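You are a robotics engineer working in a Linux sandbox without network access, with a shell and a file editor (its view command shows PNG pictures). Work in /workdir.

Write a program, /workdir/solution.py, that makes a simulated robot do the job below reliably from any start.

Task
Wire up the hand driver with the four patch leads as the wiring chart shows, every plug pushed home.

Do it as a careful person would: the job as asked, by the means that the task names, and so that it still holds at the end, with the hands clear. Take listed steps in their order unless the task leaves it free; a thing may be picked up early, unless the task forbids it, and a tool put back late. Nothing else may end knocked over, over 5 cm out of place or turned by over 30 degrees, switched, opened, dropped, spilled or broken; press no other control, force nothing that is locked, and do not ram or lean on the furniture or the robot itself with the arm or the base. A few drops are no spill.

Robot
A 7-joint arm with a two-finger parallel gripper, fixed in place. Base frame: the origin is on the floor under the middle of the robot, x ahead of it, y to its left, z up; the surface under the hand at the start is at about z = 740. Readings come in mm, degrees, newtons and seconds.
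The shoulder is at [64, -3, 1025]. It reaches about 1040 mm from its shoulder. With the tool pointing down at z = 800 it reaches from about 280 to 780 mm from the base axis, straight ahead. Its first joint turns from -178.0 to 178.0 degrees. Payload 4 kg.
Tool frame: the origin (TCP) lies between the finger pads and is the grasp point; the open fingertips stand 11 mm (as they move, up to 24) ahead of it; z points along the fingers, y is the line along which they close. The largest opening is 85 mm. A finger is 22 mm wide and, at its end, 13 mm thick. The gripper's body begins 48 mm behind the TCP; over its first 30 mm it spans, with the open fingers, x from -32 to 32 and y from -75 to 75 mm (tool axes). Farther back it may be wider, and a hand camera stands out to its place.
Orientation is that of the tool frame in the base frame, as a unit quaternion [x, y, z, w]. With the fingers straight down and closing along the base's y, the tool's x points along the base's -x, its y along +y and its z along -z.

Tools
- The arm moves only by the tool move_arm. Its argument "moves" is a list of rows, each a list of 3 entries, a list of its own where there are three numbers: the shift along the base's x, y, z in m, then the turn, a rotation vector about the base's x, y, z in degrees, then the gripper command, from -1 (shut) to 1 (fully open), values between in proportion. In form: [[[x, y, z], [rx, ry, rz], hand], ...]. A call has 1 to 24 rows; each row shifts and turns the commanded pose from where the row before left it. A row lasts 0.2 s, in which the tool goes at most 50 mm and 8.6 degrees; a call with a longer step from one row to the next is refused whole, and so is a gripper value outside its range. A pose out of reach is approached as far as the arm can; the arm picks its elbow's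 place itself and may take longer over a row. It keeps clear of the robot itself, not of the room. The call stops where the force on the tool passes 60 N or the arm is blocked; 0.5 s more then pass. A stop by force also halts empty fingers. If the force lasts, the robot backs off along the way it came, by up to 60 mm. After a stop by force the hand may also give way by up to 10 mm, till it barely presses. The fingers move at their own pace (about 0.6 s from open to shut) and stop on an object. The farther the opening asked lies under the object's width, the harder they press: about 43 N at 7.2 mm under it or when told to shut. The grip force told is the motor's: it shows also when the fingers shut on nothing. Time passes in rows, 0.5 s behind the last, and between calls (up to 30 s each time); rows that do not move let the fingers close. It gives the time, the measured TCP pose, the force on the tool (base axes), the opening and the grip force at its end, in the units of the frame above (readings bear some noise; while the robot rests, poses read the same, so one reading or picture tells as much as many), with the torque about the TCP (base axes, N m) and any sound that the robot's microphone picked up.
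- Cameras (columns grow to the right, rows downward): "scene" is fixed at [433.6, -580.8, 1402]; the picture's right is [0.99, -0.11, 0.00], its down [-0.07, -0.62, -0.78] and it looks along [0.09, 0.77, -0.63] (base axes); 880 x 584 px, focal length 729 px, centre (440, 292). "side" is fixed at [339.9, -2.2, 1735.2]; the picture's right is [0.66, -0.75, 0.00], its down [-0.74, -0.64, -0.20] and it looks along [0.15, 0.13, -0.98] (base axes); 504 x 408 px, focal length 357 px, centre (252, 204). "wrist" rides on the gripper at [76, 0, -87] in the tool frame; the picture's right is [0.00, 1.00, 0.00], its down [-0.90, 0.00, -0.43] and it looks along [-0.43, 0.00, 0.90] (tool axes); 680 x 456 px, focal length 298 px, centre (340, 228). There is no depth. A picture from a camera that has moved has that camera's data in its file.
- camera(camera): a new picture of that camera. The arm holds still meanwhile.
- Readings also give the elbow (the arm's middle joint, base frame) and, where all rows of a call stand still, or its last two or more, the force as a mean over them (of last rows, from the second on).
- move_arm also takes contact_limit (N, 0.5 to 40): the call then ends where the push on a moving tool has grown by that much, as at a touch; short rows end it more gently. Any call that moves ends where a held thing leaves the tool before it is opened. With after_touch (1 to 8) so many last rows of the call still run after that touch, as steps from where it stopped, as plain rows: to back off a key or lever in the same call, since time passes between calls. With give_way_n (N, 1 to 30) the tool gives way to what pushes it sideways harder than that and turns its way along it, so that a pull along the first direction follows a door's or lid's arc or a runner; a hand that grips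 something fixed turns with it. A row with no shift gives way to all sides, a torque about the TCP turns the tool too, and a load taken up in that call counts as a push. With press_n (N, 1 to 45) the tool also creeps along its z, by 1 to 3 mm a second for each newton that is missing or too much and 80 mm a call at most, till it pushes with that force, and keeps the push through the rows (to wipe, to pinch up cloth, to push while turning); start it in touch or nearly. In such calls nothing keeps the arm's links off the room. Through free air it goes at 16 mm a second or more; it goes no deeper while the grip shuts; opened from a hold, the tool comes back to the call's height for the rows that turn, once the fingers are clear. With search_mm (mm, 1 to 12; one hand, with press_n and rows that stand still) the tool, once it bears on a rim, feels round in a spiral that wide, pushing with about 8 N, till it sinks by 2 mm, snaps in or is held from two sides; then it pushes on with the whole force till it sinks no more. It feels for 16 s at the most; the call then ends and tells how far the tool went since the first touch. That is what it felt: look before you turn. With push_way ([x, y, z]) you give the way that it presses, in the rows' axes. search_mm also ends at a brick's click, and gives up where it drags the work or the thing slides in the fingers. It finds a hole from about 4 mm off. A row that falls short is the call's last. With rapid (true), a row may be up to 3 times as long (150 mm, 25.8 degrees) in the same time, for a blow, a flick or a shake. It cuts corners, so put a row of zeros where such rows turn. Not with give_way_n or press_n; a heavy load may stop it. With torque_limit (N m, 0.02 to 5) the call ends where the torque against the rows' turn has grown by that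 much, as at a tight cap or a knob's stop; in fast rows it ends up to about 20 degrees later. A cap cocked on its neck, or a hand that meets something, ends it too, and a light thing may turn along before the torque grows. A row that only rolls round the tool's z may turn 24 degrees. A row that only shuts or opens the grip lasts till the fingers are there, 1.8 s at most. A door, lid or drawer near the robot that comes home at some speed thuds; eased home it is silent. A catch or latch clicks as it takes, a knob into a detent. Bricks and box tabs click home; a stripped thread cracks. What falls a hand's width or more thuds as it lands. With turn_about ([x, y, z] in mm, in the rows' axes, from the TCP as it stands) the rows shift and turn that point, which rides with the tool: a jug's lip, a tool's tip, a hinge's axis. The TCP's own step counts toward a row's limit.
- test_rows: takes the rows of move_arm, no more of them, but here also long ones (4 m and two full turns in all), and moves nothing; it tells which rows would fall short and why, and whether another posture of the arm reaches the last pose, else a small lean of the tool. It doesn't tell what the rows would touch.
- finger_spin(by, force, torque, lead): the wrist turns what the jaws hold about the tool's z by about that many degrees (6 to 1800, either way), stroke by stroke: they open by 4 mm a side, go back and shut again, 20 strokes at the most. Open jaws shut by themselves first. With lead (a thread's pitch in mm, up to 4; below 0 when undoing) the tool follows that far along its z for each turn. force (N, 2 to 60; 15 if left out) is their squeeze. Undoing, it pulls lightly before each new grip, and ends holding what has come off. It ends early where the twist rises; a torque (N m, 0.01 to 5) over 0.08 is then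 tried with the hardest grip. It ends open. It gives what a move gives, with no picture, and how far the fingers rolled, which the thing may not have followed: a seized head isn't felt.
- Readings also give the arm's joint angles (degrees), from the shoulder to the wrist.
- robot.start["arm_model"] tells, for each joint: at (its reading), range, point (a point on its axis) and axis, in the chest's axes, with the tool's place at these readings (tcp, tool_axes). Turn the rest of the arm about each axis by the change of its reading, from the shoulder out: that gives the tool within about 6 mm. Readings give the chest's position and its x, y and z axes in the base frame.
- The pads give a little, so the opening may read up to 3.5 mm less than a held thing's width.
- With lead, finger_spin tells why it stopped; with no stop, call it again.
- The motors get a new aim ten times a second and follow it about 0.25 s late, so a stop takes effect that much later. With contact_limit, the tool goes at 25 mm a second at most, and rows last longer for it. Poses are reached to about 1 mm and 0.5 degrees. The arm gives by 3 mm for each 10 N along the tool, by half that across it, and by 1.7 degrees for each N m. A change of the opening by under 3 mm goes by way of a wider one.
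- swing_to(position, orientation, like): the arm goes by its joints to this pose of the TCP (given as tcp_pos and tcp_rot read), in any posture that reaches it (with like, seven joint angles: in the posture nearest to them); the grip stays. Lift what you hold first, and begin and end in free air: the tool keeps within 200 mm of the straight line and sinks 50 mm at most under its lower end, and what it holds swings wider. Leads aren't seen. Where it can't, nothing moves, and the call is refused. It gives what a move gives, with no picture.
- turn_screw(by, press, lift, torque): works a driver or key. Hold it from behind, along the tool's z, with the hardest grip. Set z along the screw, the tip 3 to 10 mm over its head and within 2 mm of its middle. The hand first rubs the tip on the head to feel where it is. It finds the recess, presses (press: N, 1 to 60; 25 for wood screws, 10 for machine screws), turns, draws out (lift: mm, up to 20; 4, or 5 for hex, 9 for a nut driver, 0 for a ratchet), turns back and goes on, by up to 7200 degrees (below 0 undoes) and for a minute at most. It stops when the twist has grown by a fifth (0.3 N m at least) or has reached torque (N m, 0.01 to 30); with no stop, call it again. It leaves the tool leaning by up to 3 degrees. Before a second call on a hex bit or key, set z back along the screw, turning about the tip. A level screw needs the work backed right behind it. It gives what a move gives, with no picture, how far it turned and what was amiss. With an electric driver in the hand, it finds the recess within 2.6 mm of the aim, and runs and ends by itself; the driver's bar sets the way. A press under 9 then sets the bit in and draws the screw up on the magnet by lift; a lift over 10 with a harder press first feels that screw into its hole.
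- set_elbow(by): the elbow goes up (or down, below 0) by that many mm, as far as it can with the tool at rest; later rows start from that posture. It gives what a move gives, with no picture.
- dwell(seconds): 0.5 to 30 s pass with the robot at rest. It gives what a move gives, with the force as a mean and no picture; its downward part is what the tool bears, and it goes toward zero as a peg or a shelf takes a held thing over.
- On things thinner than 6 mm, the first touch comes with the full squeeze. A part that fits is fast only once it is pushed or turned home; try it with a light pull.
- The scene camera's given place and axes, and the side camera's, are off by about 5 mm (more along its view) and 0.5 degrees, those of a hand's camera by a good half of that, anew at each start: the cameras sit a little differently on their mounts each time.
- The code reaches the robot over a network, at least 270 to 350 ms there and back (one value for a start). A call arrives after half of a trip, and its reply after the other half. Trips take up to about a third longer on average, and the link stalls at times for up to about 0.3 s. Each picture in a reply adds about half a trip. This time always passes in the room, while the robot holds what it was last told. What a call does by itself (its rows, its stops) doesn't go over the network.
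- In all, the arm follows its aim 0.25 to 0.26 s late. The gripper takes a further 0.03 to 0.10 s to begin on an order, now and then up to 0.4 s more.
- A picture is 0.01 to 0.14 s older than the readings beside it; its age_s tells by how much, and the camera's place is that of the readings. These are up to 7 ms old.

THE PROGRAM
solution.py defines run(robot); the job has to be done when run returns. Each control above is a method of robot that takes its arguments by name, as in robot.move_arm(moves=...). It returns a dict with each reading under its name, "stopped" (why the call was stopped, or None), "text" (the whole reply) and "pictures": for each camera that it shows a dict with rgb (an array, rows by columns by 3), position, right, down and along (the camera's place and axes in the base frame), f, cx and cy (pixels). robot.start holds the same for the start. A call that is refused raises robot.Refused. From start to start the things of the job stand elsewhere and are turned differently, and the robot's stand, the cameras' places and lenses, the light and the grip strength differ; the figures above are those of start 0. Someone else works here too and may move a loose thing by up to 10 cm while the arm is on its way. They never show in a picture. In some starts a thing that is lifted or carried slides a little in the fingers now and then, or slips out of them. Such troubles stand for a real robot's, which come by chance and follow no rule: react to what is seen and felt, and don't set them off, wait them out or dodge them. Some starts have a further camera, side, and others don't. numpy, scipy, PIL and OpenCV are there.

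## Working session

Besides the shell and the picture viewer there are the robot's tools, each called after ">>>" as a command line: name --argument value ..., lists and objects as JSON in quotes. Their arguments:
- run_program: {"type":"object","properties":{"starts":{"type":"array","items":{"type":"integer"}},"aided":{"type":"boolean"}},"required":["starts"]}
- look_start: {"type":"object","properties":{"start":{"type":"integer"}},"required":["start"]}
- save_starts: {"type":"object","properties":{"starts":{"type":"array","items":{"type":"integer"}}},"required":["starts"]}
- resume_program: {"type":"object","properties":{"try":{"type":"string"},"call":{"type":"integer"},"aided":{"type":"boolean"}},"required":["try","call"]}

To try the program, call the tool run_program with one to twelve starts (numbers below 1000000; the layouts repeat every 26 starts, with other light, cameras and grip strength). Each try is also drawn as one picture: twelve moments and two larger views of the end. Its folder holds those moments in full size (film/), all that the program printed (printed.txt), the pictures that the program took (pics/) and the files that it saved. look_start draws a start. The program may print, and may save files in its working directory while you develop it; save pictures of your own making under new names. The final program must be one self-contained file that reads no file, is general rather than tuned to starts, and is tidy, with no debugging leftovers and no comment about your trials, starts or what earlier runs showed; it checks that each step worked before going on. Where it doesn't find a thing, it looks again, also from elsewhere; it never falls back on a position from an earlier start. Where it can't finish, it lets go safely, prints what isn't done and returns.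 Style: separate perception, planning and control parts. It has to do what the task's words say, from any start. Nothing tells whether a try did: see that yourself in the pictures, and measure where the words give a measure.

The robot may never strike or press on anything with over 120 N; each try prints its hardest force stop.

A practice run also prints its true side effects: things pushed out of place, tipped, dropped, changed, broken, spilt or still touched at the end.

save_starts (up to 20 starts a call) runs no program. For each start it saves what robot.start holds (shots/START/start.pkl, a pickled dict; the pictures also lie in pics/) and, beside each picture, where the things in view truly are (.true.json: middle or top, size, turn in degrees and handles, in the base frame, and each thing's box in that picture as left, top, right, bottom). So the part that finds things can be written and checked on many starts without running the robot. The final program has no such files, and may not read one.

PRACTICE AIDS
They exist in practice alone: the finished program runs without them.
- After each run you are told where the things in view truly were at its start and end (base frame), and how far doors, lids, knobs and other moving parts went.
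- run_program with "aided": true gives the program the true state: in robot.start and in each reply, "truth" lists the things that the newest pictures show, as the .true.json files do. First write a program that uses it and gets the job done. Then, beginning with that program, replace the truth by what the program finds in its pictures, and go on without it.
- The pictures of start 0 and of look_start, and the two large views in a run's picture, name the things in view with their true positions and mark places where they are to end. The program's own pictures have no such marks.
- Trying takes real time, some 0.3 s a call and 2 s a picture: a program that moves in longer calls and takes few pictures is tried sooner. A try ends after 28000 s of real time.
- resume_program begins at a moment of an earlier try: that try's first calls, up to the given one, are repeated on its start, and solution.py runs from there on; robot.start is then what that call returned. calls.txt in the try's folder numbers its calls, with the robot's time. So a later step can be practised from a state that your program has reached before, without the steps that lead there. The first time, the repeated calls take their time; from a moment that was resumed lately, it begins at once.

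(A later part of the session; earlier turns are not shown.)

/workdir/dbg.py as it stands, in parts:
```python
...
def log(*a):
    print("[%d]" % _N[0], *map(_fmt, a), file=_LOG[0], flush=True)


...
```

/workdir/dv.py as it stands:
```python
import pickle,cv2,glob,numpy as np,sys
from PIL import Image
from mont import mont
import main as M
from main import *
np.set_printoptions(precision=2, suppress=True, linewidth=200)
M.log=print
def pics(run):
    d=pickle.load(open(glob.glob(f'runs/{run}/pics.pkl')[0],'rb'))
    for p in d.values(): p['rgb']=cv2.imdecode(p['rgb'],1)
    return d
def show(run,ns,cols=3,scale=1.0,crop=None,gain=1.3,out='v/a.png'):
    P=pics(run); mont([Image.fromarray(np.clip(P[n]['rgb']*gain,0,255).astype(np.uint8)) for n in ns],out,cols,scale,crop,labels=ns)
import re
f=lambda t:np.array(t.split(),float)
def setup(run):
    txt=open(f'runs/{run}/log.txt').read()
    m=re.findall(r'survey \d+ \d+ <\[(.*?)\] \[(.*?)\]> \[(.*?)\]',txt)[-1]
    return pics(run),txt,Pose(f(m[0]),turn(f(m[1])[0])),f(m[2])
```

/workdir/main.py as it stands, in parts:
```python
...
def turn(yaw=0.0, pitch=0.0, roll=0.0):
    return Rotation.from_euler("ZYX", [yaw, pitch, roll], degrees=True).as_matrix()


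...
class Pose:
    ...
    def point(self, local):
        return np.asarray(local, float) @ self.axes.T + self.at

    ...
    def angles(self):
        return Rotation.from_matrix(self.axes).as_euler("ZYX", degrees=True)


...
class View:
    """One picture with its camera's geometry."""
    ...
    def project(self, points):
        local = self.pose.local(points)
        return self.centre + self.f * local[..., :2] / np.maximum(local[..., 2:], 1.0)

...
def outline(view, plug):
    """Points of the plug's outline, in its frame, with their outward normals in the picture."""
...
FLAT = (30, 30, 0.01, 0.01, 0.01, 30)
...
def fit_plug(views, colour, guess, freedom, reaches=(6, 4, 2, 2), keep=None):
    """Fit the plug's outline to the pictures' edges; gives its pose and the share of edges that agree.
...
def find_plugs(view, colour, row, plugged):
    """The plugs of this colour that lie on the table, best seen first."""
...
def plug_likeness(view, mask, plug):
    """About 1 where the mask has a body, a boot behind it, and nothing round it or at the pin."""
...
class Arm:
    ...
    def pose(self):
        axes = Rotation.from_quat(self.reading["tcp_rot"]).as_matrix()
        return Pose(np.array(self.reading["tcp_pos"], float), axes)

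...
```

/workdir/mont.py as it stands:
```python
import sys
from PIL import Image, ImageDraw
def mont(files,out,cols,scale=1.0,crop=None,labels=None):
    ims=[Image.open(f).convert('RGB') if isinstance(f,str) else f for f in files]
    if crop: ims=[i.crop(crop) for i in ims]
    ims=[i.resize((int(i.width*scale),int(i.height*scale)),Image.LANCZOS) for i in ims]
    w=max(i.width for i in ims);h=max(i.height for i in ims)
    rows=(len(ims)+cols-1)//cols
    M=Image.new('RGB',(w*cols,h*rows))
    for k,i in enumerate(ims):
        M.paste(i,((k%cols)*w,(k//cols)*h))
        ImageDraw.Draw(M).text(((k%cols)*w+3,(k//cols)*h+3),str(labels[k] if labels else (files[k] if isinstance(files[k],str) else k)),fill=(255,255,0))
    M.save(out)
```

```bash
cd /workdir && ls runs | tail -30; ls runs/008_start5; cut -c1-230 runs/008_start5/log.txt | grep -v "flat\|held\|depth\|in hand\|near\|pull" | head -70
```

```text
003_start0
004_start0
004_start1
004_start10
004_start14
004_start23
004_start3
005_start0
006_start25
007_start21
007_start3
008_start1
008_start12
008_start13
008_start15
008_start18
008_start2
008_start21
008_start23
008_start3
008_start4
008_start5
008_start9
calls.txt
film
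film.png
log.txt
pics
pics.pkl
printed.txt
solution.py
trace.txt
[18] survey 39 30 <[675.3 115.3 775.2] [-0.  0.  0.]> [ 0.15 -0.67  2.93 -0.07 -0.01  0.16] 0.08
[20] lying 1 ((red, <[482.9 387.2 748. ] [-16.  -0.   0.]>), (red, <[454.7 291.6 748. ] [-15.9  -0.    0. ]>), (yellow, <[567.1 313.7 748. ] [26.7  0.   0. ]>), (yellow, <[602.  220.1 748. ] [25.6  0.  -0. ]>), (black, <[597.4 175
[20] plan (6.52, stop box OUT) ((power supply 24 V, 0.05), (hand driver POWER, 0.27), (stop box OUT, 2.15), (hand driver STOP, 2.91), (hand driver WRIST, 4.70), (force sensor WRIST, 4.02), (hand driver NET, 0.02), (computer ROBOT,
[22] serve stop box OUT <[567.1 314.1 748. ] [26.3 -0.  -0. ]> along -2.50 lean 12 hindrance 0.00
[40] lying 1 ((red, <[482.8 387.4 748. ] [-16.1   0.    0. ]>), (red, <[454.6 291.9 748. ] [-15.1  -0.    0. ]>), (yellow, <[603.2 219.2 748. ] [24.6  0.  -0. ]>), (black, <[591.5 186.4 748. ] [-12.7  -0.   -0. ]>), (black, <[619.
[40] plan (8.76, computer ROBOT) ((power supply 24 V, 0.05), (hand driver POWER, 1.07), (hand driver STOP, 6.77), (hand driver WRIST, 11.37), (force sensor WRIST, 3.01), (hand driver NET, 0.04), (computer ROBOT, 0.09)) {('black', 
[42] serve computer ROBOT <[502.5  36.2 748. ] [-9.7 -0.   0. ]> along -2.50 lean 12 hindrance 0.01
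[57] lying 1 ((red, <[482.7 387.3 748. ] [-15.9   0.    0. ]>), (red, <[454.1 291.8 748. ] [-15.8   0.    0. ]>), (yellow, <[604.6 217.5 748. ] [21.4  0.  -0. ]>), (black, <[591.1 189.2 748. ] [-14.4  -0.   -0. ]>), (black, <[619.
[57] plan (9.98, hand driver NET) ((power supply 24 V, 0.05), (hand driver POWER, 1.14), (hand driver STOP, 7.89), (hand driver WRIST, 11.46), (force sensor WRIST, 2.01), (hand driver NET, 0.34)) {('black', 'yellow'), ('yellow', '
[59] serve hand driver NET <[558.2 111.3 748. ] [38.6 -0.   0. ]> along -2.50 lean 12 hindrance 0.00
[77] lying 1 ((red, <[482.9 387.1 748. ] [-16.2  -0.    0. ]>), (red, <[454.1 291.7 748. ] [-15.8  -0.    0. ]>), (yellow, <[604.7 217.4 748. ] [21.4  0.  -0. ]>), (black, <[591.3 189.  748. ] [-14.6   0.   -0. ]>), (black, <[619.
[77] plan (9.05, hand driver STOP) ((power supply 24 V, 0.05), (hand driver POWER, 1.13), (hand driver STOP, 7.95), (hand driver WRIST, 10.69), (force sensor WRIST, 1.28)) {('black', 'yellow'), ('yellow', 'black'), ('blue', 'black
[79] serve hand driver STOP <[605.2 218.4 748. ] [21.9 -0.   0. ]> along 1.00 lean 12 hindrance 6.24
[79] shift <[605.2 218.4 748. ] [21.9 -0.   0. ]> grip [ 8.87  0.   22.35] [-180.   10. -180.] by [21.28 29.11  0.  ] 338.01
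[89] lying 1 ((red, <[482.8 387.5 748. ] [-15.8  -0.    0. ]>), (red, <[454.1 292.1 748. ] [-16.1  -0.    0. ]>), (yellow, <[628.3 248.4 748. ] [15.1  0.   0. ]>), (black, <[609.  228.4 748. ] [-6.8 -0.  -0. ]>), (black, <[619.2  
[89] plan (9.20, force sensor WRIST) ((power supply 24 V, 0.05), (hand driver POWER, 1.30), (hand driver STOP, 9.80), (hand driver WRIST, 14.53), (force sensor WRIST, 1.57)) {('black', 'yellow'), ('yellow', 'black'), ('blue', 'bla
[91] serve force sensor WRIST <[619.9  81.3 748. ] [-4.8  0.   0. ]> along -2.50 lean 12 hindrance 0.05
[110] lying 2 ((red, <[482.5 387.3 748. ] [-16.4   0.    0. ]>), (red, <[454.3 291.8 748. ] [-15.6  -0.    0. ]>), (yellow, <[632.8 250.2 748. ] [27.2  0.  -0. ]>), (black, <[618.3 225.7 748. ] [ 3.9  0.  -0. ]>))
[110] plan (14.88, hand driver WRIST) ((power supply 24 V, 0.05), (hand driver POWER, 0.05), (hand driver STOP, 8.84), (hand driver WRIST, 14.11)) {('black', 'yellow'), ('yellow', 'black'), ('blue', 'black')}
[112] serve hand driver WRIST <[618.9 225.5 748. ] [3.1 0.  0. ]> along 1.00 lean 12 hindrance 11.61
[112] shift <[618.9 225.5 748. ] [3.1 0.  0. ]> grip [-98.   -20.71  16.8 ] [-135.18    0.   -180.  ] by [ -1.25 -34.98   0.  ] 0.00
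[122] lying 1 ((red, <[482.5 387.1 748. ] [-16.3  -0.    0. ]>), (red, <[454.4 291.6 748. ] [-15.6  -0.    0. ]>), (yellow, <[627.3 239.  748. ] [40.6  0.  -0. ]>), (black, <[620.5 211.4 748. ] [12.4  0.   0. ]>))
[122] plan (13.69, hand driver POWER) ((power supply 24 V, 0.05), (hand driver POWER, 0.05), (hand driver STOP, 9.34), (hand driver WRIST, 13.54)) {('black', 'yellow'), ('yellow', 'black'), ('blue', 'black')}
[124] serve hand driver POWER <[454.7 291.7 748. ] [-16.2  -0.    0. ]> along -2.50 lean 12 hindrance 0.00
[142] lying 1 ((red, <[496.7 403.6 748. ] [50.5  0.   0. ]>), (yellow, <[627.1 238.9 748. ] [40.  0. -0.]>), (black, <[620.2 211.2 748. ] [11.6 -0.   0. ]>))
[142] plan (13.72, power supply 24 V) ((power supply 24 V, 0.52), (hand driver STOP, 10.36), (hand driver WRIST, 13.22)) {('black', 'yellow'), ('red', 'yellow'), ('yellow', 'black'), ('blue', 'black')}
[144] serve power supply 24 V <[497.2 404.6 748. ] [49.4 -0.  -0. ]> along -2.50 lean 25 hindrance 0.00
[164] lying 1 ((yellow, <[627.4 239.3 748. ] [40.8  0.  -0. ]>), (black, <[620.8 211.6 748. ] [11.6 -0.   0. ]>))
[164] plan (12.37, hand driver STOP) ((hand driver STOP, 8.34), (hand driver WRIST, 13.11)) {('red', 'yellow'), ('yellow', 'black'), ('blue', 'black')}
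[166] serve hand driver STOP <[627.6 240.  748. ] [42.1 -0.  -0. ]> along -2.50 lean 20 hindrance 8.00
[166] shift <[627.6 240.  748. ] [42.1 -0.  -0. ]> grip [ 5.65 -0.   23.03] [180.  18. 180.] by [-73.27  27.98   0.  ] 317.85
[178] lying 1 ((yellow, <[571.5 272.1 748. ] [40.  0. -0.]>), (black, <[563.1 243.8 748. ] [10.3  0.  -0. ]>))
[178] plan (14.89, hand driver WRIST) ((hand driver STOP, 10.54), (hand driver WRIST, 13.39)) {('black', 'yellow'), ('red', 'yellow'), ('yellow', 'black'), ('blue', 'black')}
[180] serve hand driver WRIST <[563.3 244.1 748. ] [10.2  0.  -0. ]> along 1.00 lean 12 hindrance 11.21
[180] shift <[563.3 244.1 748. ] [10.2  0.  -0. ]> grip [-86.78 -36.85  16.8 ] [-119.    0. -180.] by [ 12.65 -32.63   0.  ] 0.00
[189] lying 1 ((yellow, <[571.5 252.7 748. ] [51.9  0.  -0. ]>), (black, <[569.3 222.7 748. ] [20.5 -0.   0. ]>))
[189] plan (16.00, hand driver WRIST) ((hand driver STOP, 10.22), (hand driver WRIST, 14.45)) {('black', 'yellow'), ('red', 'yellow'), ('yellow', 'black'), ('blue', 'black')}
[191] serve hand driver WRIST <[569.1 223.  748. ] [20.8  0.   0. ]> along 1.00 lean 12 hindrance 11.65
[191] shift <[569.1 223.  748. ] [20.8  0.   0. ]> grip [-93.15 -28.95  16.8 ] [-136.17    0.   -180.  ] by [  8.84 -33.86   0.  ] -0.00
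[201] lying 1 ((yellow, <[585.5 221.5 748. ] [39.2  0.  -0. ]>), (black, <[576.2 192.1 748. ] [ 6.7 -0.   0. ]>))
[201] plan (8.84, hand driver STOP) ((hand driver STOP, 8.54), (hand driver WRIST, 13.96)) {('black', 'yellow'), ('red', 'yellow'), ('yellow', 'black'), ('blue', 'black')}
[203] serve hand driver STOP <[585.8 222.6 748. ] [40.1 -0.   0. ]> along 1.00 lean 12 hindrance 7.37
[203] shift <[585.8 222.6 748. ] [40.1 -0.   0. ]> grip [ 8.87  0.   22.35] [-180.   10. -180.] by [-4.48 22.36 -0.  ] 319.85
[214] lying 1 ((yellow, <[582.  249.2 748. ] [19.2  0.   0. ]>), (black, <[564.1 226.7 748. ] [-4.7 -0.  -0. ]>))
[214] plan (14.87, hand driver WRIST) ((hand driver STOP, 9.32), (hand driver WRIST, 14.79)) {('black', 'yellow'), ('red', 'yellow'), ('yellow', 'black'), ('blue', 'black')}
[216] serve hand driver WRIST <[563.9 226.7 748. ] [-4.5  0.   0. ]> along 1.00 lean 12 hindrance 12.69
[216] shift <[563.9 226.7 748. ] [-4.5  0.   0. ]> grip [-80.05 -41.61  16.8 ] [-106.19   -0.   -180.  ] by [ 11.55 -33.04  -0.  ] 0.00
[225] lying 1 ((yellow, <[578.3 243.7 748. ] [41.6  0.  -0. ]>), (black, <[569.7 214.7 748. ] [14.7 -0.   0. ]>))
[225] plan (12.89, hand driver STOP) ((hand driver STOP, 8.98), (hand driver WRIST, 14.54)) {('black', 'yellow'), ('red', 'yellow'), ('yellow', 'black'), ('blue', 'black')}
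[227] serve hand driver STOP <[578.6 244.4 748. ] [42.3 -0.   0. ]> along 1.00 lean 12 hindrance 7.78
[227] shift <[578.6 244.4 748. ] [42.3 -0.   0. ]> grip [ 8.87  0.   22.35] [-180.   10. -180.] by [-14.53  17.58   0.  ] 317.67
[237] lying 1 ((yellow, <[567.8 265.8 748. ] [30.2  0.   0. ]>), (black, <[553. 239. 748.] [ 2.2 -0.  -0. ]>))
[237] plan (16.31, hand driver WRIST) ((hand driver STOP, 9.91), (hand driver WRIST, 15.07)) {('black', 'yellow'), ('red', 'yellow'), ('yellow', 'black'), ('blue', 'black')}
[239] serve hand driver WRIST <[553.1 239.  748. ] [3.2 0.  0. ]> along 1.00 lean 12 hindrance 11.70
[239] shift <[553.1 239.  748. ] [3.2 0.  0. ]> grip [-72.94 -24.78  16.8 ] [-121.48   -0.   -180.  ] by [  7.11 -34.27   0.  ] 0.00
[248] lying 1 ((yellow, <[563.4 252.2 748. ] [47.2  0.  -0. ]>), (black, <[557.2 220.9 748. ] [17.2 -0.   0. ]>))
[248] plan (13.38, hand driver STOP) ((hand driver STOP, 7.43), (hand driver WRIST, 14.82)) {('red', 'yellow'), ('yellow', 'black'), ('blue', 'black')}
[250] serve hand driver STOP <[563.1 253.  748. ] [48.3 -0.  -0. ]> along 1.00 lean 12 hindrance 6.37
[250] shift <[563.1 253.  748. ] [48.3 -0.  -0. ]> grip [ 8.87 -0.   22.35] [180.  10. 180.] by [-15.95  14.7    0.  ] -24.17
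[260] lying 1 ((yellow, <[550.4 270.8 748. ] [42.7 -0.  -0. ]>), (black, <[541.6 240.5 748. ] [11.5 -0.  -0. ]>))
[260] plan (16.74, hand driver WRIST) ((hand driver STOP, 9.77), (hand driver WRIST, 15.37)) {('black', 'yellow'), ('red', 'yellow'), ('yellow', 'black'), ('blue', 'black')}
[262] TROUBLE hand driver WRIST the plug is no longer where it was seen
[266] lying 1 ((yellow, <[550.7 271.2 748. ] [42.6  0.  -0. ]>), (black, <[541.7 240.8 748. ] [11.8 -0.  -0. ]>))
[266] plan (16.71, hand driver WRIST) ((hand driver STOP, 8.68), (hand driver WRIST, 15.33)) {('red', 'yellow'), ('blue', 'black')}
[268] TROUBLE hand driver WRIST the plug is no longer where it was seen
[272] lying 1 ((yellow, <[550.7 270.9 748. ] [42.4  0.  -0. ]>), (black, <[541.8 240.7 748. ] [11.4 -0.  -0. ]>))
[272] plan (18.93, hand driver STOP) ((hand driver STOP, 9.80), (hand driver WRIST, 18.17)) {('black', 'yellow'), ('red', 'yellow'), ('yellow', 'black'), ('blue', 'black')}
[274] serve hand driver STOP <[550.8 271.7 748. ] [42.7 -0.  -0. ]> along 1.00 lean 12 hindrance 7.70
[274] shift <[550.8 271.7 748. ] [42.7 -0.  -0. ]> grip [ 8.87 -0.   22.35] [180.  10. 180.] by [-48.56  16.15   0.  ] -21.38
[283] lying 1 ((yellow, <[517.9 290.3 748. ] [64.2 -0.  -0. ]>), (black, <[520.7 256.7 748. ] [29.6 -0.   0. ]>))
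```

View /workdir/start0/pics/000_scene.png

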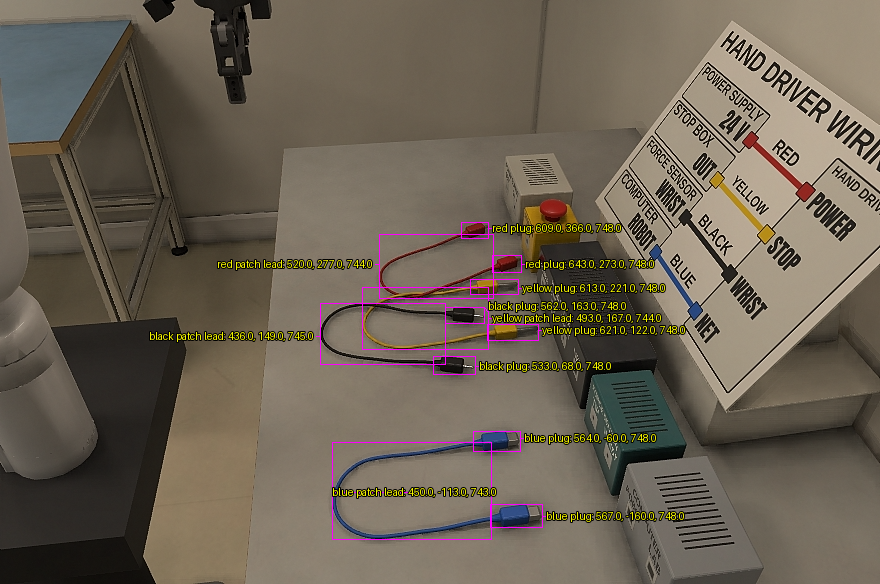

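```bash
cd /workdir && python -c "
from dv import *
show('008_start5',[20,40,79,166],2,1.2,(0,0,680,300))
"
```

```text
(no output)
```

View /workdir/v/a.png

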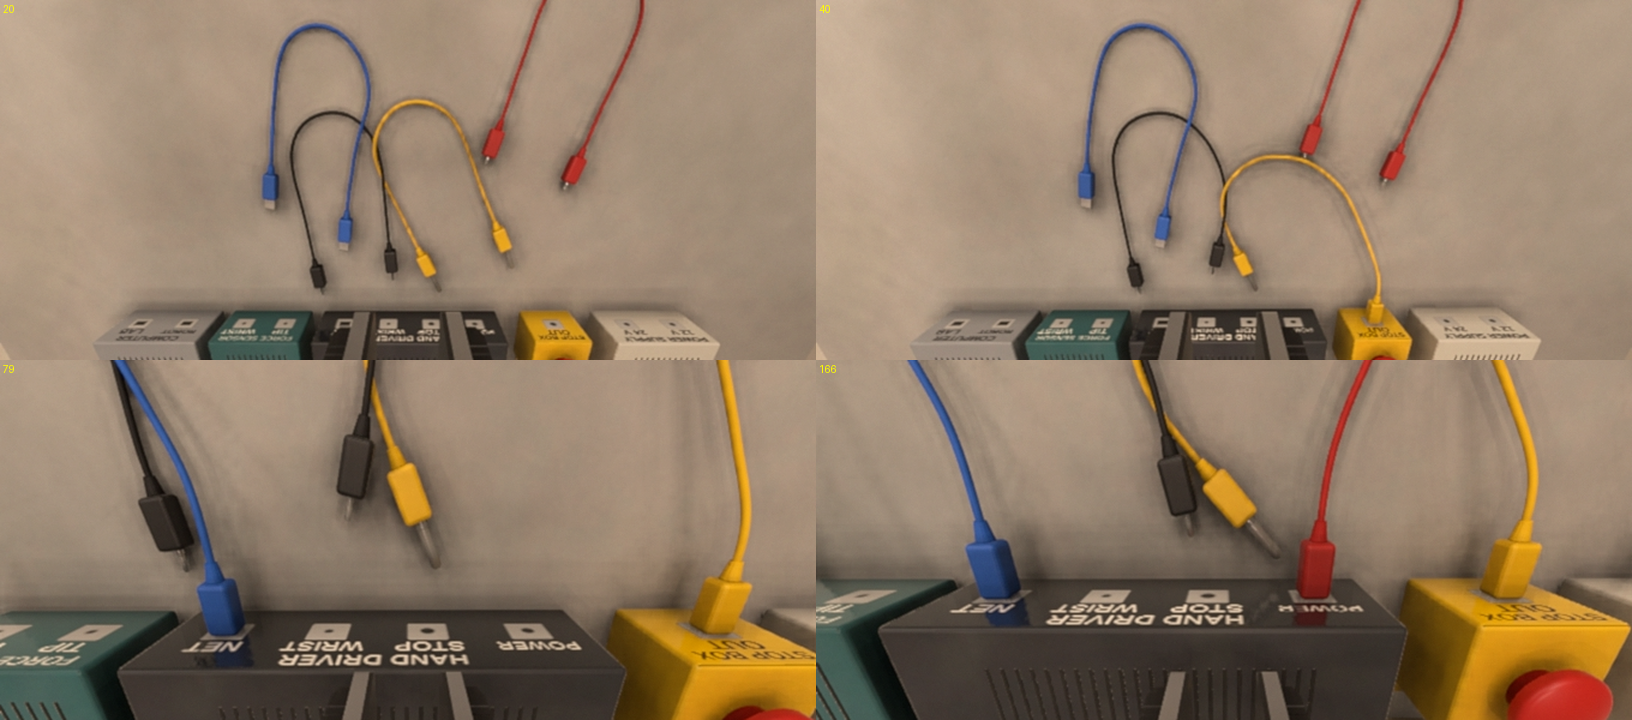

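```bash
cd /workdir && grep -H "TROUBLE" runs/008_start*/log.txt | grep -v start5/ | cut -c1-150; grep "TROUBLE" runs/008_start5/log.txt | head -12 | cut -c1-120; for s in 1 2 3 4 9 12 13 15 18 21 23; do echo -n "$s: "; grep -m1 " plan " runs/008_start$s/log.txt | sed 's/.*)) //'; done
```

```text
runs/008_start18/log.txt:[22] TROUBLE hand driver WRIST the plug is no longer where it was seen
runs/008_start23/log.txt:[157] TROUBLE hand driver POWER the fingers met something on the way down
runs/008_start23/log.txt:[169] TROUBLE hand driver POWER the fingers met something on the way down
runs/008_start23/log.txt:[179] TROUBLE hand driver POWER the fingers met something on the way down
runs/008_start23/log.txt:[208] TROUBLE hand driver POWER the fingers met something on the way down
runs/008_start23/log.txt:[219] TROUBLE hand driver POWER the fingers met something on the way down
runs/008_start23/log.txt:[228] TROUBLE hand driver POWER the fingers met something on the way down
runs/008_start23/log.txt:[238] TROUBLE hand driver POWER the fingers met something on the way down
runs/008_start23/log.txt:[249] TROUBLE hand driver POWER the fingers met something on the way down
runs/008_start23/log.txt:[259] TROUBLE hand driver POWER the fingers met something on the way down
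runs/008_start23/log.txt:[269] TROUBLE hand driver POWER the fingers met something on the way down
runs/008_start23/log.txt:[279] TROUBLE hand driver POWER the fingers met something on the way down
runs/008_start23/log.txt:[289] TROUBLE hand driver POWER the fingers met something on the way down
runs/008_start23/log.txt:[300] TROUBLE hand driver POWER the fingers met something on the way down
runs/008_start23/log.txt:[312] TROUBLE hand driver POWER the fingers met something on the way down
runs/008_start23/log.txt:[321] TROUBLE hand driver POWER the fingers met something on the way down
runs/008_start23/log.txt:[331] TROUBLE hand driver POWER the fingers met something on the way down
runs/008_start23/log.txt:[342] TROUBLE hand driver POWER the fingers met something on the way down
runs/008_start23/log.txt:[351] TROUBLE hand driver POWER the fingers met something on the way down
runs/008_start23/log.txt:[362] TROUBLE hand driver POWER the fingers met something on the way down
runs/008_start23/log.txt:[373] TROUBLE hand driver POWER the fingers met something on the way down
runs/008_start23/log.txt:[383] TROUBLE hand driver POWER the fingers met something on the way down
runs/008_start23/log.txt:[393] TROUBLE hand driver POWER the fingers met something on the way down
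runs/008_start23/log.txt:[405] TROUBLE hand driver POWER the fingers met something on the way down
runs/008_start9/log.txt:[22] TROUBLE hand driver WRIST the plug is no longer where it was seen
runs/008_start9/log.txt:[28] TROUBLE force sensor WRIST the plug is no longer where it was seen
[262] TROUBLE hand driver WRIST the plug is no longer where it was seen
[268] TROUBLE hand driver WRIST the plug is no longer where it was seen
[305] TROUBLE hand driver WRIST the plug is no longer where it was seen
[315] TROUBLE hand driver WRIST the plug is no longer where it was seen
[321] TROUBLE hand driver WRIST the plug is no longer where it was seen
[327] TROUBLE hand driver WRIST the plug is no longer where it was seen
[337] TROUBLE hand driver WRIST the plug is no longer where it was seen
[343] TROUBLE hand driver WRIST the plug is no longer where it was seen
[349] TROUBLE hand driver WRIST the plug is no longer where it was seen
[355] TROUBLE hand driver WRIST the plug is no longer where it was seen
[361] TROUBLE hand driver WRIST the plug is no longer where it was seen
[367] TROUBLE hand driver WRIST the plug is no longer where it was seen
1: set()
2: {('red', 'yellow')}
3: {('red', 'black'), ('yellow', 'black'), ('red', 'yellow')}
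4: {('black', 'blue'), ('red', 'yellow')}
9: {('black', 'blue'), ('yellow', 'red')}
12: {('red', 'yellow')}
13: set()
15: {('black', 'blue')}
18: {('yellow', 'red')}
21: {('yellow', 'black')}
23: set()
```

```bash
cd /workdir && grep -v "flat\|held\|depth\|in hand\|near\|pull\|lying\|plan " runs/008_start23/log.txt | sed -n '14,50p' | cut -c1-170; python -c "
from dv import *
A=pics('008_start23'); B=pics('008_start18'); C=pics('008_start9'); D=pics('008_start5')
print(sorted(A)[28:50])
ims=[B[22],C[22],D[262],D[305],A[sorted(k for k in A if k<157)[-3]],A[sorted(k for k in A if k<157)[-2]]]
mont([Image.fromarray(np.clip(p['rgb']*1.3,0,255).astype(np.uint8)) for p in ims],'v/a.png',2,1.1,(0,0,680,300),labels=list(range(6)))
"
```

```text
[92] serve force sensor WRIST <[512.4 119.5 747.9] [1. 0. 0.]> along -2.50 lean 12 hindrance 0.00
[115] serve hand driver STOP <[473.2 270.6 747.9] [16.3 -0.  -0. ]> along -2.50 lean 12 hindrance 0.00
[134] serve stop box OUT <[445.6 366.9 747.9] [15.3 -0.  -0. ]> along -2.50 lean 12 hindrance 0.00
[153] serve hand driver POWER <[524.6 460.8 747.9] [-3.7 -0.   0. ]> along -7.00 lean 12 hindrance 1.56
[157] TROUBLE hand driver POWER the fingers met something on the way down
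[164] serve hand driver POWER <[524.4 460.7 747.9] [-3.8 -0.  -0. ]> along -7.00 lean 12 hindrance 1.51
[169] TROUBLE hand driver POWER the fingers met something on the way down
[176] serve hand driver POWER <[524.2 460.7 747.9] [-3.7 -0.  -0. ]> along -7.00 lean 12 hindrance 1.51
[176] shift <[524.2 460.7 747.9] [-3.7 -0.  -0. ]> grip [-15.13  -0.    22.35] [180.  10. 180.] by [-15.52  31.11   0.  ] 3.69
[179] TROUBLE hand driver POWER the fingers met something on the way down
[186] serve power supply 24 V <[531.  560.5 747.9] [-3.7  0.   0. ]> along -2.50 lean 16 hindrance 0.00
[205] serve hand driver POWER <[523.7 460.3 747.9] [ 3.7 -0.   0. ]> along -7.00 lean 12 hindrance 1.60
[208] TROUBLE hand driver POWER the fingers met something on the way down
[215] serve hand driver POWER <[523.6 460.3 747.9] [ 3.7 -0.  -0. ]> along -7.00 lean 12 hindrance 1.55
[219] TROUBLE hand driver POWER the fingers met something on the way down
[226] serve hand driver POWER <[523.7 460.2 747.9] [ 3.5 -0.   0. ]> along -7.00 lean 12 hindrance 1.57
[226] shift <[523.7 460.2 747.9] [ 3.5 -0.   0. ]> grip [-15.13   0.    22.35] [-180.   10. -180.] by [-19.34  29.43   0.  ] 356.47
[228] TROUBLE hand driver POWER the fingers met something on the way down
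[235] serve hand driver POWER <[523.9 460.3 747.9] [ 3.6 -0.   0. ]> along -7.00 lean 12 hindrance 1.57
[238] TROUBLE hand driver POWER the fingers met something on the way down
[245] serve hand driver POWER <[523.6 460.1 747.9] [ 3.7 -0.   0. ]> along -7.00 lean 12 hindrance 1.59
[249] TROUBLE hand driver POWER the fingers met something on the way down
[256] serve hand driver POWER <[523.6 460.2 747.9] [ 3.6 -0.   0. ]> along -7.00 lean 12 hindrance 1.59
[256] shift <[523.6 460.2 747.9] [ 3.6 -0.   0. ]> grip [-15.13   0.    22.35] [-180.   10. -180.] by [-19.38  29.41   0.  ] 356.39
[259] TROUBLE hand driver POWER the fingers met something on the way down
[266] serve hand driver POWER <[523.7 460.4 747.9] [ 3.7 -0.   0. ]> along -7.00 lean 12 hindrance 1.53
[269] TROUBLE hand driver POWER the fingers met something on the way down
[276] serve hand driver POWER <[523.8 460.2 747.9] [ 3.6 -0.   0. ]> along -7.00 lean 12 hindrance 1.57
[279] TROUBLE hand driver POWER the fingers met something on the way down
[286] serve hand driver POWER <[523.8 460.4 747.9] [ 3.7 -0.   0. ]> along -7.00 lean 12 hindrance 1.57
[286] shift <[523.8 460.4 747.9] [ 3.7 -0.   0. ]> grip [-15.13   0.    22.35] [-180.   10. -180.] by [-19.42  29.39   0.  ] 356.31
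[289] TROUBLE hand driver POWER the fingers met something on the way down
[296] serve hand driver POWER <[523.8 460.3 747.9] [ 3.6 -0.   0. ]> along -7.00 lean 12 hindrance 1.56
[300] TROUBLE hand driver POWER the fingers met something on the way down
[307] serve hand driver POWER <[523.6 460.4 747.9] [ 3.6 -0.   0. ]> along -7.00 lean 12 hindrance 1.59
[312] TROUBLE hand driver POWER the fingers met something on the way down
[319] serve hand driver POWER <[523.6 460.4 747.9] [ 3.7 -0.   0. ]> along -7.00 lean 12 hindrance 1.58
[132, 134, 136, 141, 151, 153, 155, 162, 164, 166, 174, 176, 184, 186, 188, 194, 203, 205, 207, 213, 215, 217]
```

View /workdir/v/a.png

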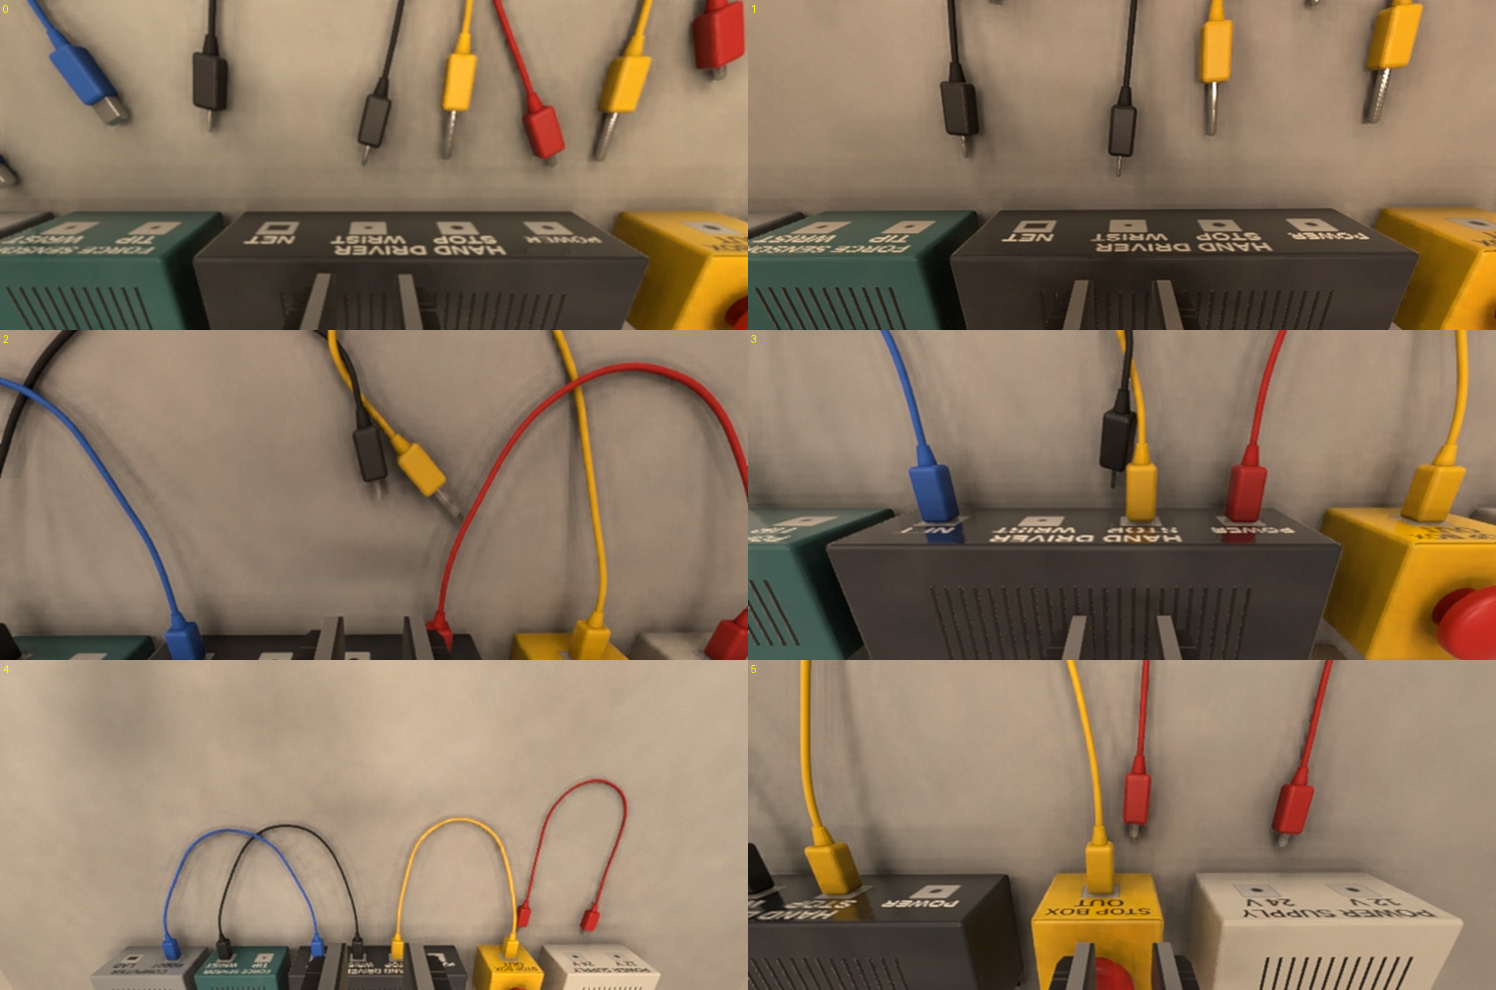

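```bash
cd /workdir && cat > st.py <<'EOF'
import sys,glob,re,numpy as np
np.set_printoptions(precision=2, suppress=True, linewidth=200)
f=lambda t:np.array(t.split(),float)
for run in sorted(glob.glob('runs/'+sys.argv[1])):
    t=open(run+'/log.txt').read()
    s=re.findall(r'survey \d+ \d+ <\[(.*?)\] \[(.*?)\]> \[(.*?)\]',t)[-1]
    lo=np.array([np.append(f(a),f(b)) for a,b in re.findall(r'loose <\[(.*?)\] \[(.*?)\]>',t)])
    ih=np.array([np.append(f(a),f(b)) for a,b in re.findall(r'in hand .* <\[(.*?)\] \[(.*?)\]>',t)])
    pr=np.array([f(a) for a in re.findall(r'pressed \[(.*?)\]',t)])
    print(run[5:].ljust(12),'z %.1f mount'%f(s[0])[2],f(s[2])[:3],'loose z %.1f'%np.median(lo[:,2]),'hand',np.median(ih,0)[[0,1,2,4]],ih.std(0)[[0,1,2,4]],'pressed',np.median(pr,0))
EOF
python st.py '008*'; grep -h "pressed" runs/008_start1/log.txt runs/008_start12/log.txt | cut -c1-100; grep -m3 -i "table\|stop box\|driver" runs/008_start1/printed.txt | cut -c1-300
```

```text
008_start1   z 775.4 mount [1.54 0.96 3.43] loose z -0.7 hand [ 2.4  -0.3  -2.25 -2.7 ] [0.78 0.17 0.49 1.42] pressed [0.76 0.24 0.83]
008_start12  z 775.2 mount [-0.89  2.03  1.05] loose z -0.3 hand [ 2.7   0.3  -2.35 -1.7 ] [0.91 0.17 1.1  2.58] pressed [0.78 0.32 0.78]
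008_start13  z 775.0 mount [-0.05  0.2  -8.38] loose z -0.9 hand [ 2.7   0.8  -2.25 -2.3 ] [1.11 0.2  0.51 1.5 ] pressed [ 0.47 -0.44  0.56]
008_start15  z 775.3 mount [-0.3   1.76 -5.02] loose z -0.8 hand [ 2.05  0.05 -1.85 -1.4 ] [0.51 0.29 0.65 1.99] pressed [0.88 0.12 0.73]
008_start18  z 775.7 mount [ 3.29  3.13 -2.86] loose z -1.1 hand [ 2.15 -0.95 -2.8  -1.6 ] [0.86 0.21 0.93 1.62] pressed [0.48 0.92 0.82]
008_start2   z 774.9 mount [1.38 1.18 2.72] loose z -0.6 hand [ 1.9 -0.7 -2.  -1.6] [0.83 0.26 0.5  0.83] pressed [0.72 0.9  0.67]
008_start21  z 775.5 mount [-0.15 -2.98  2.48] loose z -0.9 hand [ 3.1  -0.85 -2.35 -0.8 ] [0.71 0.19 0.5  1.27] pressed [0.12 0.86 0.85]
008_start23  z 775.1 mount [-0.41  0.72 -2.71] loose z -0.9 hand [ 2.3   0.8  -1.85 -0.6 ] [0.45 0.37 0.6  1.14] pressed [ 1.48 -0.23  0.2 ]
008_start3   z 775.5 mount [ 0.34 -3.33 -2.53] loose z -0.8 hand [ 2.05  0.25 -1.9  -0.35] [1.23 0.28 0.53 0.98] pressed [ 1.12 -0.02  0.51]
008_start4   z 774.8 mount [-0.81  1.4  -2.52] loose z -0.6 hand [ 3.   0.9 -2.9 -1.8] [0.58 0.21 0.78 0.92] pressed [ 0.2  -0.35  0.6 ]
008_start5   z 775.2 mount [ 0.15 -0.67  2.93] loose z -0.5 hand [ 2.   0.4 -1.7 -0.6] [0.59 0.14 0.42 1.88] pressed [ 1.61 -0.27 -0.2 ]
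008_start9   z 775.0 mount [-0.64  1.7  -1.22] loose z -0.9 hand [ 2.9  -0.2  -2.8  -2.95] [0.86 0.16 0.7  1.54] pressed [0.62 0.43 0.73]
[35] pressed [ 1.94  0.21 -0.28] True (9.70, 0.30, 0.90) stopped in row 8: it sank and bears again, 
[54] pressed [ 0.98 -0.13  1.19] True (9.30, -0.10, 2.20) stopped in row 8: it sank and bears again,
[72] pressed [1.35 0.11 1.05] True (7.50, 0.10, 1.40) stopped in row 8: it sank and bears again, or 
[92] pressed [0.54 0.63 0.81] True (7.30, 0.50, 0.90) stopped in row 8: it sank and bears again, or 
[114] pressed [1.07 0.35 0.85] True (10.10, -0.10, 1.20) stopped in row 8: it sank and bears again, 
[133] pressed [0.47 0.65 0.98] True (7.30, 0.80, 1.00) stopped in row 8: it sank and bears again, or
[153] pressed [-0.01  0.28  0.27] True (11.60, 0.20, 0.70) stopped in row 8: it sank and bears again
[171] pressed [ 0.46 -0.35  0.12] True (13.00, -0.40, 0.50) stopped in row 8: it sank and bears agai
[39] pressed [1.07 0.42 2.1 ] True (7.30, 0.80, 1.70) stopped in row 8: it sank and bears again, or 
[59] pressed [-0.03  0.62  0.78] True (12.40, 0.70, 0.80) stopped in row 8: it sank and bears again,
[96] pressed [0.69 0.21 0.59] True (6.70, 0.30, 1.30) stopped in row 8: it sank and bears again, or 
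[117] pressed [0.94 0.03 0.78] True (9.10, 0.50, 1.10) stopped in row 8: it sank and bears again, or
[135] pressed [ 0.76 -0.09  1.03] True (7.10, -0.10, 1.40) stopped in row 8: it sank and bears again
[154] pressed [0.79 0.02 0.75] True (6.80, -0.10, 0.90) stopped in row 8: it sank and bears again, o
[175] pressed [0.63 0.45 0.71] True (6.30, 0.40, 1.00) stopped in row 8: it sank and bears again, or
[196] pressed [1.59 0.54 1.63] True (20.90, 0.60, 3.10) stopped in row 8: it sank and bears again, o
```

```bash
cd /workdir && cp main.py main_v3.py && grep -h refused runs/008_start*/log.txt | cut -c1-260 | sort | uniq -c | sort -rn | head -5; cat > t12.py <<'EOF'
import sys
from dv import *
import main_v3 as O
def closed(self, colour):
    likeness = self.likeness[colour]
    mask = likeness > 0.5
    if colour == "black":
        mask = cv2.morphologyEx(mask.view(np.uint8), cv2.MORPH_CLOSE, np.ones((21, 21))).view(bool) & (likeness > 0.05)
    return mask
ims=[]
for run,n in (('008_start18',22),('008_start9',22),('008_start9',28),('008_start5',262),('008_start5',305),('008_start5',315)):
    P,txt,row,mount=setup(run)
    v=View(P[n],mount)
    a=find_plugs(v,'black',row,[])
    m0=v.mask('black'); m1=closed(v,'black')
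    old=View.mask; View.mask=closed
    b=find_plugs(v,'black',row,[]); View.mask=old
    print(run,n,[p.at.round(0) for p in a],[p.at.round(0) for p in b])
    im=np.dstack([m0*255,m1*255,v.likeness['black']*255]).astype(np.uint8)
    ims.append(Image.fromarray(im))
mont(ims,'v/a.png',3,0.8,(0,0,680,280),labels=list(range(6)))
EOF
python t12.py
```

```text
      3 [8] refused it found no way there; nothing moved
      3 [7] refused it found no way there; nothing moved
      3 [6] refused it found no way there; nothing moved
      3 [5] refused it found no way there; nothing moved
      3 [4] refused it found no way there; nothing moved
008_start18 22 [array([542.,  27., 748.])] [array([563., 124., 748.]), array([542.,  27., 748.])]
008_start9 22 [array([558., -30., 748.])] [array([571.,  68., 748.]), array([558., -30., 748.])]
008_start9 28 [array([571.,  68., 748.])] [array([559., -31., 748.]), array([571.,  68., 748.])]
008_start5 262 [] []
008_start5 305 [] []
008_start5 315 [] []
```

View /workdir/v/a.png

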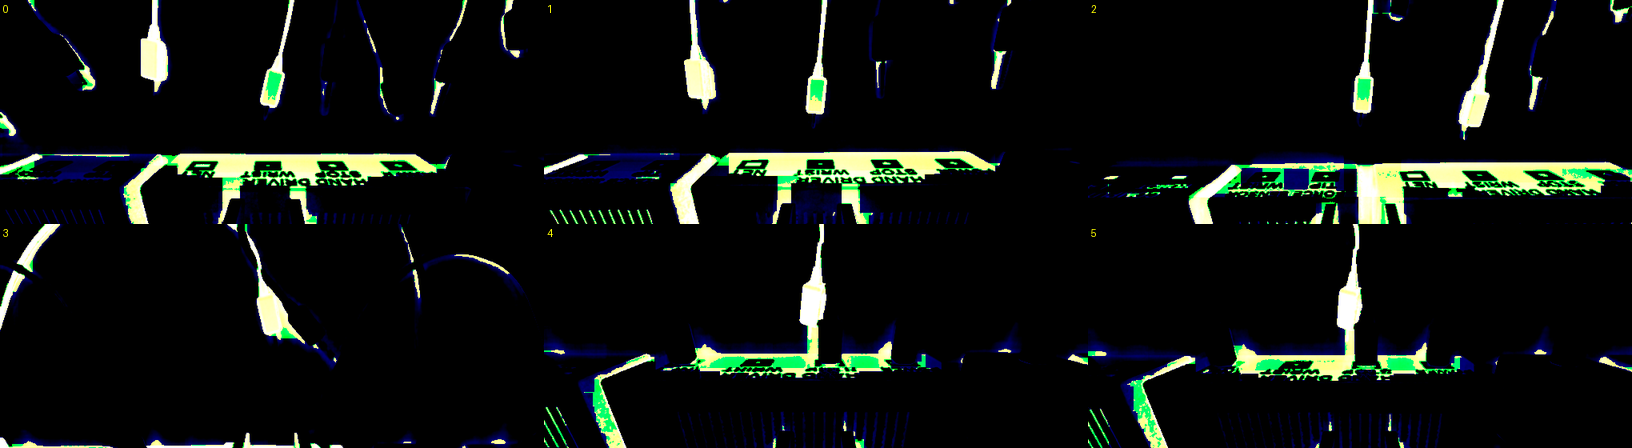

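```bash
cd /workdir && cat > t12.py <<'EOF'
import sys
from dv import *
def lying_before(txt,n):
    L=[l for l in txt.splitlines() if ' lying ' in l and int(l[1:l.index(']')])<n][-1]
    return int(L[1:L.index(']')]),[(c,Pose(f(a),turn(f(b)[0]))) for c,a,b in re.findall(r'\((\w+), <\[(.*?)\] \[(.*?)\]>',L)]
ims=[]
for run,n in (('008_start18',22),('008_start9',22),('008_start5',262),('008_start5',268),('008_start5',305),('008_start5',315)):
    P,txt,row,mount=setup(run)
    v=View(P[n],mount)
    k,ly=lying_before(txt,n); ov=View(P[k],mount)
    g=min((p for c,p in ly if c=='black'),key=lambda p:np.linalg.norm((p.at-v.pose.at)[:2]))
    a,ag=fit_plug([v],'black',g,FLAT,reaches=(8,5,3,2))
    b,bg=fit_plug([v,ov],'black',g,(30,30,15,15,15,30),reaches=(8,6,4,3,2))
    print(run,n,g.at.round(1),g.angles[0],'| flat',a.at.round(1),a.angles.round(0),round(ag,2),round(plug_likeness(v,v.mask('black'),a),2),'| 2v',b.at.round(1),b.angles.round(0),round(bg,2))
    im=np.clip(v.rgb*1.3,0,255).astype(np.uint8); c=v.project(g.at).astype(int); S=4
    im=cv2.resize(im,None,fx=S,fy=S,interpolation=cv2.INTER_CUBIC)
    for p,col in ((a,(0,255,0)),(b,(255,0,255))):
        for q in v.project(p.point(outline(v,p)[0])): cv2.circle(im,tuple((q*S).astype(int)),1,col,-1)
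    ims.append(Image.fromarray(im[max(c[1]-60,0)*S:(c[1]+45)*S,(c[0]-32)*S:(c[0]+32)*S]))
mont(ims,'v/a.png',6,1,None,labels=list(range(6)))
EOF
python t12.py
```

```text
008_start18 22 [563.7 124.1 748.5] -14.800000000000002 | flat [563.5 124.5 748.5] [-15.   0.   0.] 1.0 0.8 | 2v [563.6 124.3 748.3] [-15.  -2.  -1.] 0.99
008_start9 22 [570.5  68.  747.8] -5.5 | flat [571.   68.1 747.8] [-6. -0.  0.] 1.0 0.83 | 2v [570.6  68.2 748.5] [-6.  6.  1.] 0.99
008_start5 262 [541.6 240.5 748. ] 11.5 | flat [541.8 241.  748. ] [13.  0.  0.] 0.89 0.76 | 2v [542.  240.7 747.1] [12. -1. -5.] 0.87
008_start5 268 [541.7 240.8 748. ] 11.799999999999999 | flat [541.7 240.9 748. ] [13.  0.  0.] 0.87 0.74 | 2v [541.6 240.6 749.2] [12. -1. -4.] 0.86
008_start5 305 [641.9 215.9 748. ] 167.0 | flat [638.6 216.6 748. ] [173.  -0.  -0.] 0.33 0.33 | 2v [634.6 215.7 786.4] [173.   1.  -5.] 0.44
008_start5 315 [641.7 226.  748. ] 155.0 | flat [642.5 224.2 748. ] [152.   0.   0.] 0.17 0.23 | 2v [639.4 223.3 751.8] [154.  -0. -10.] 0.33
```

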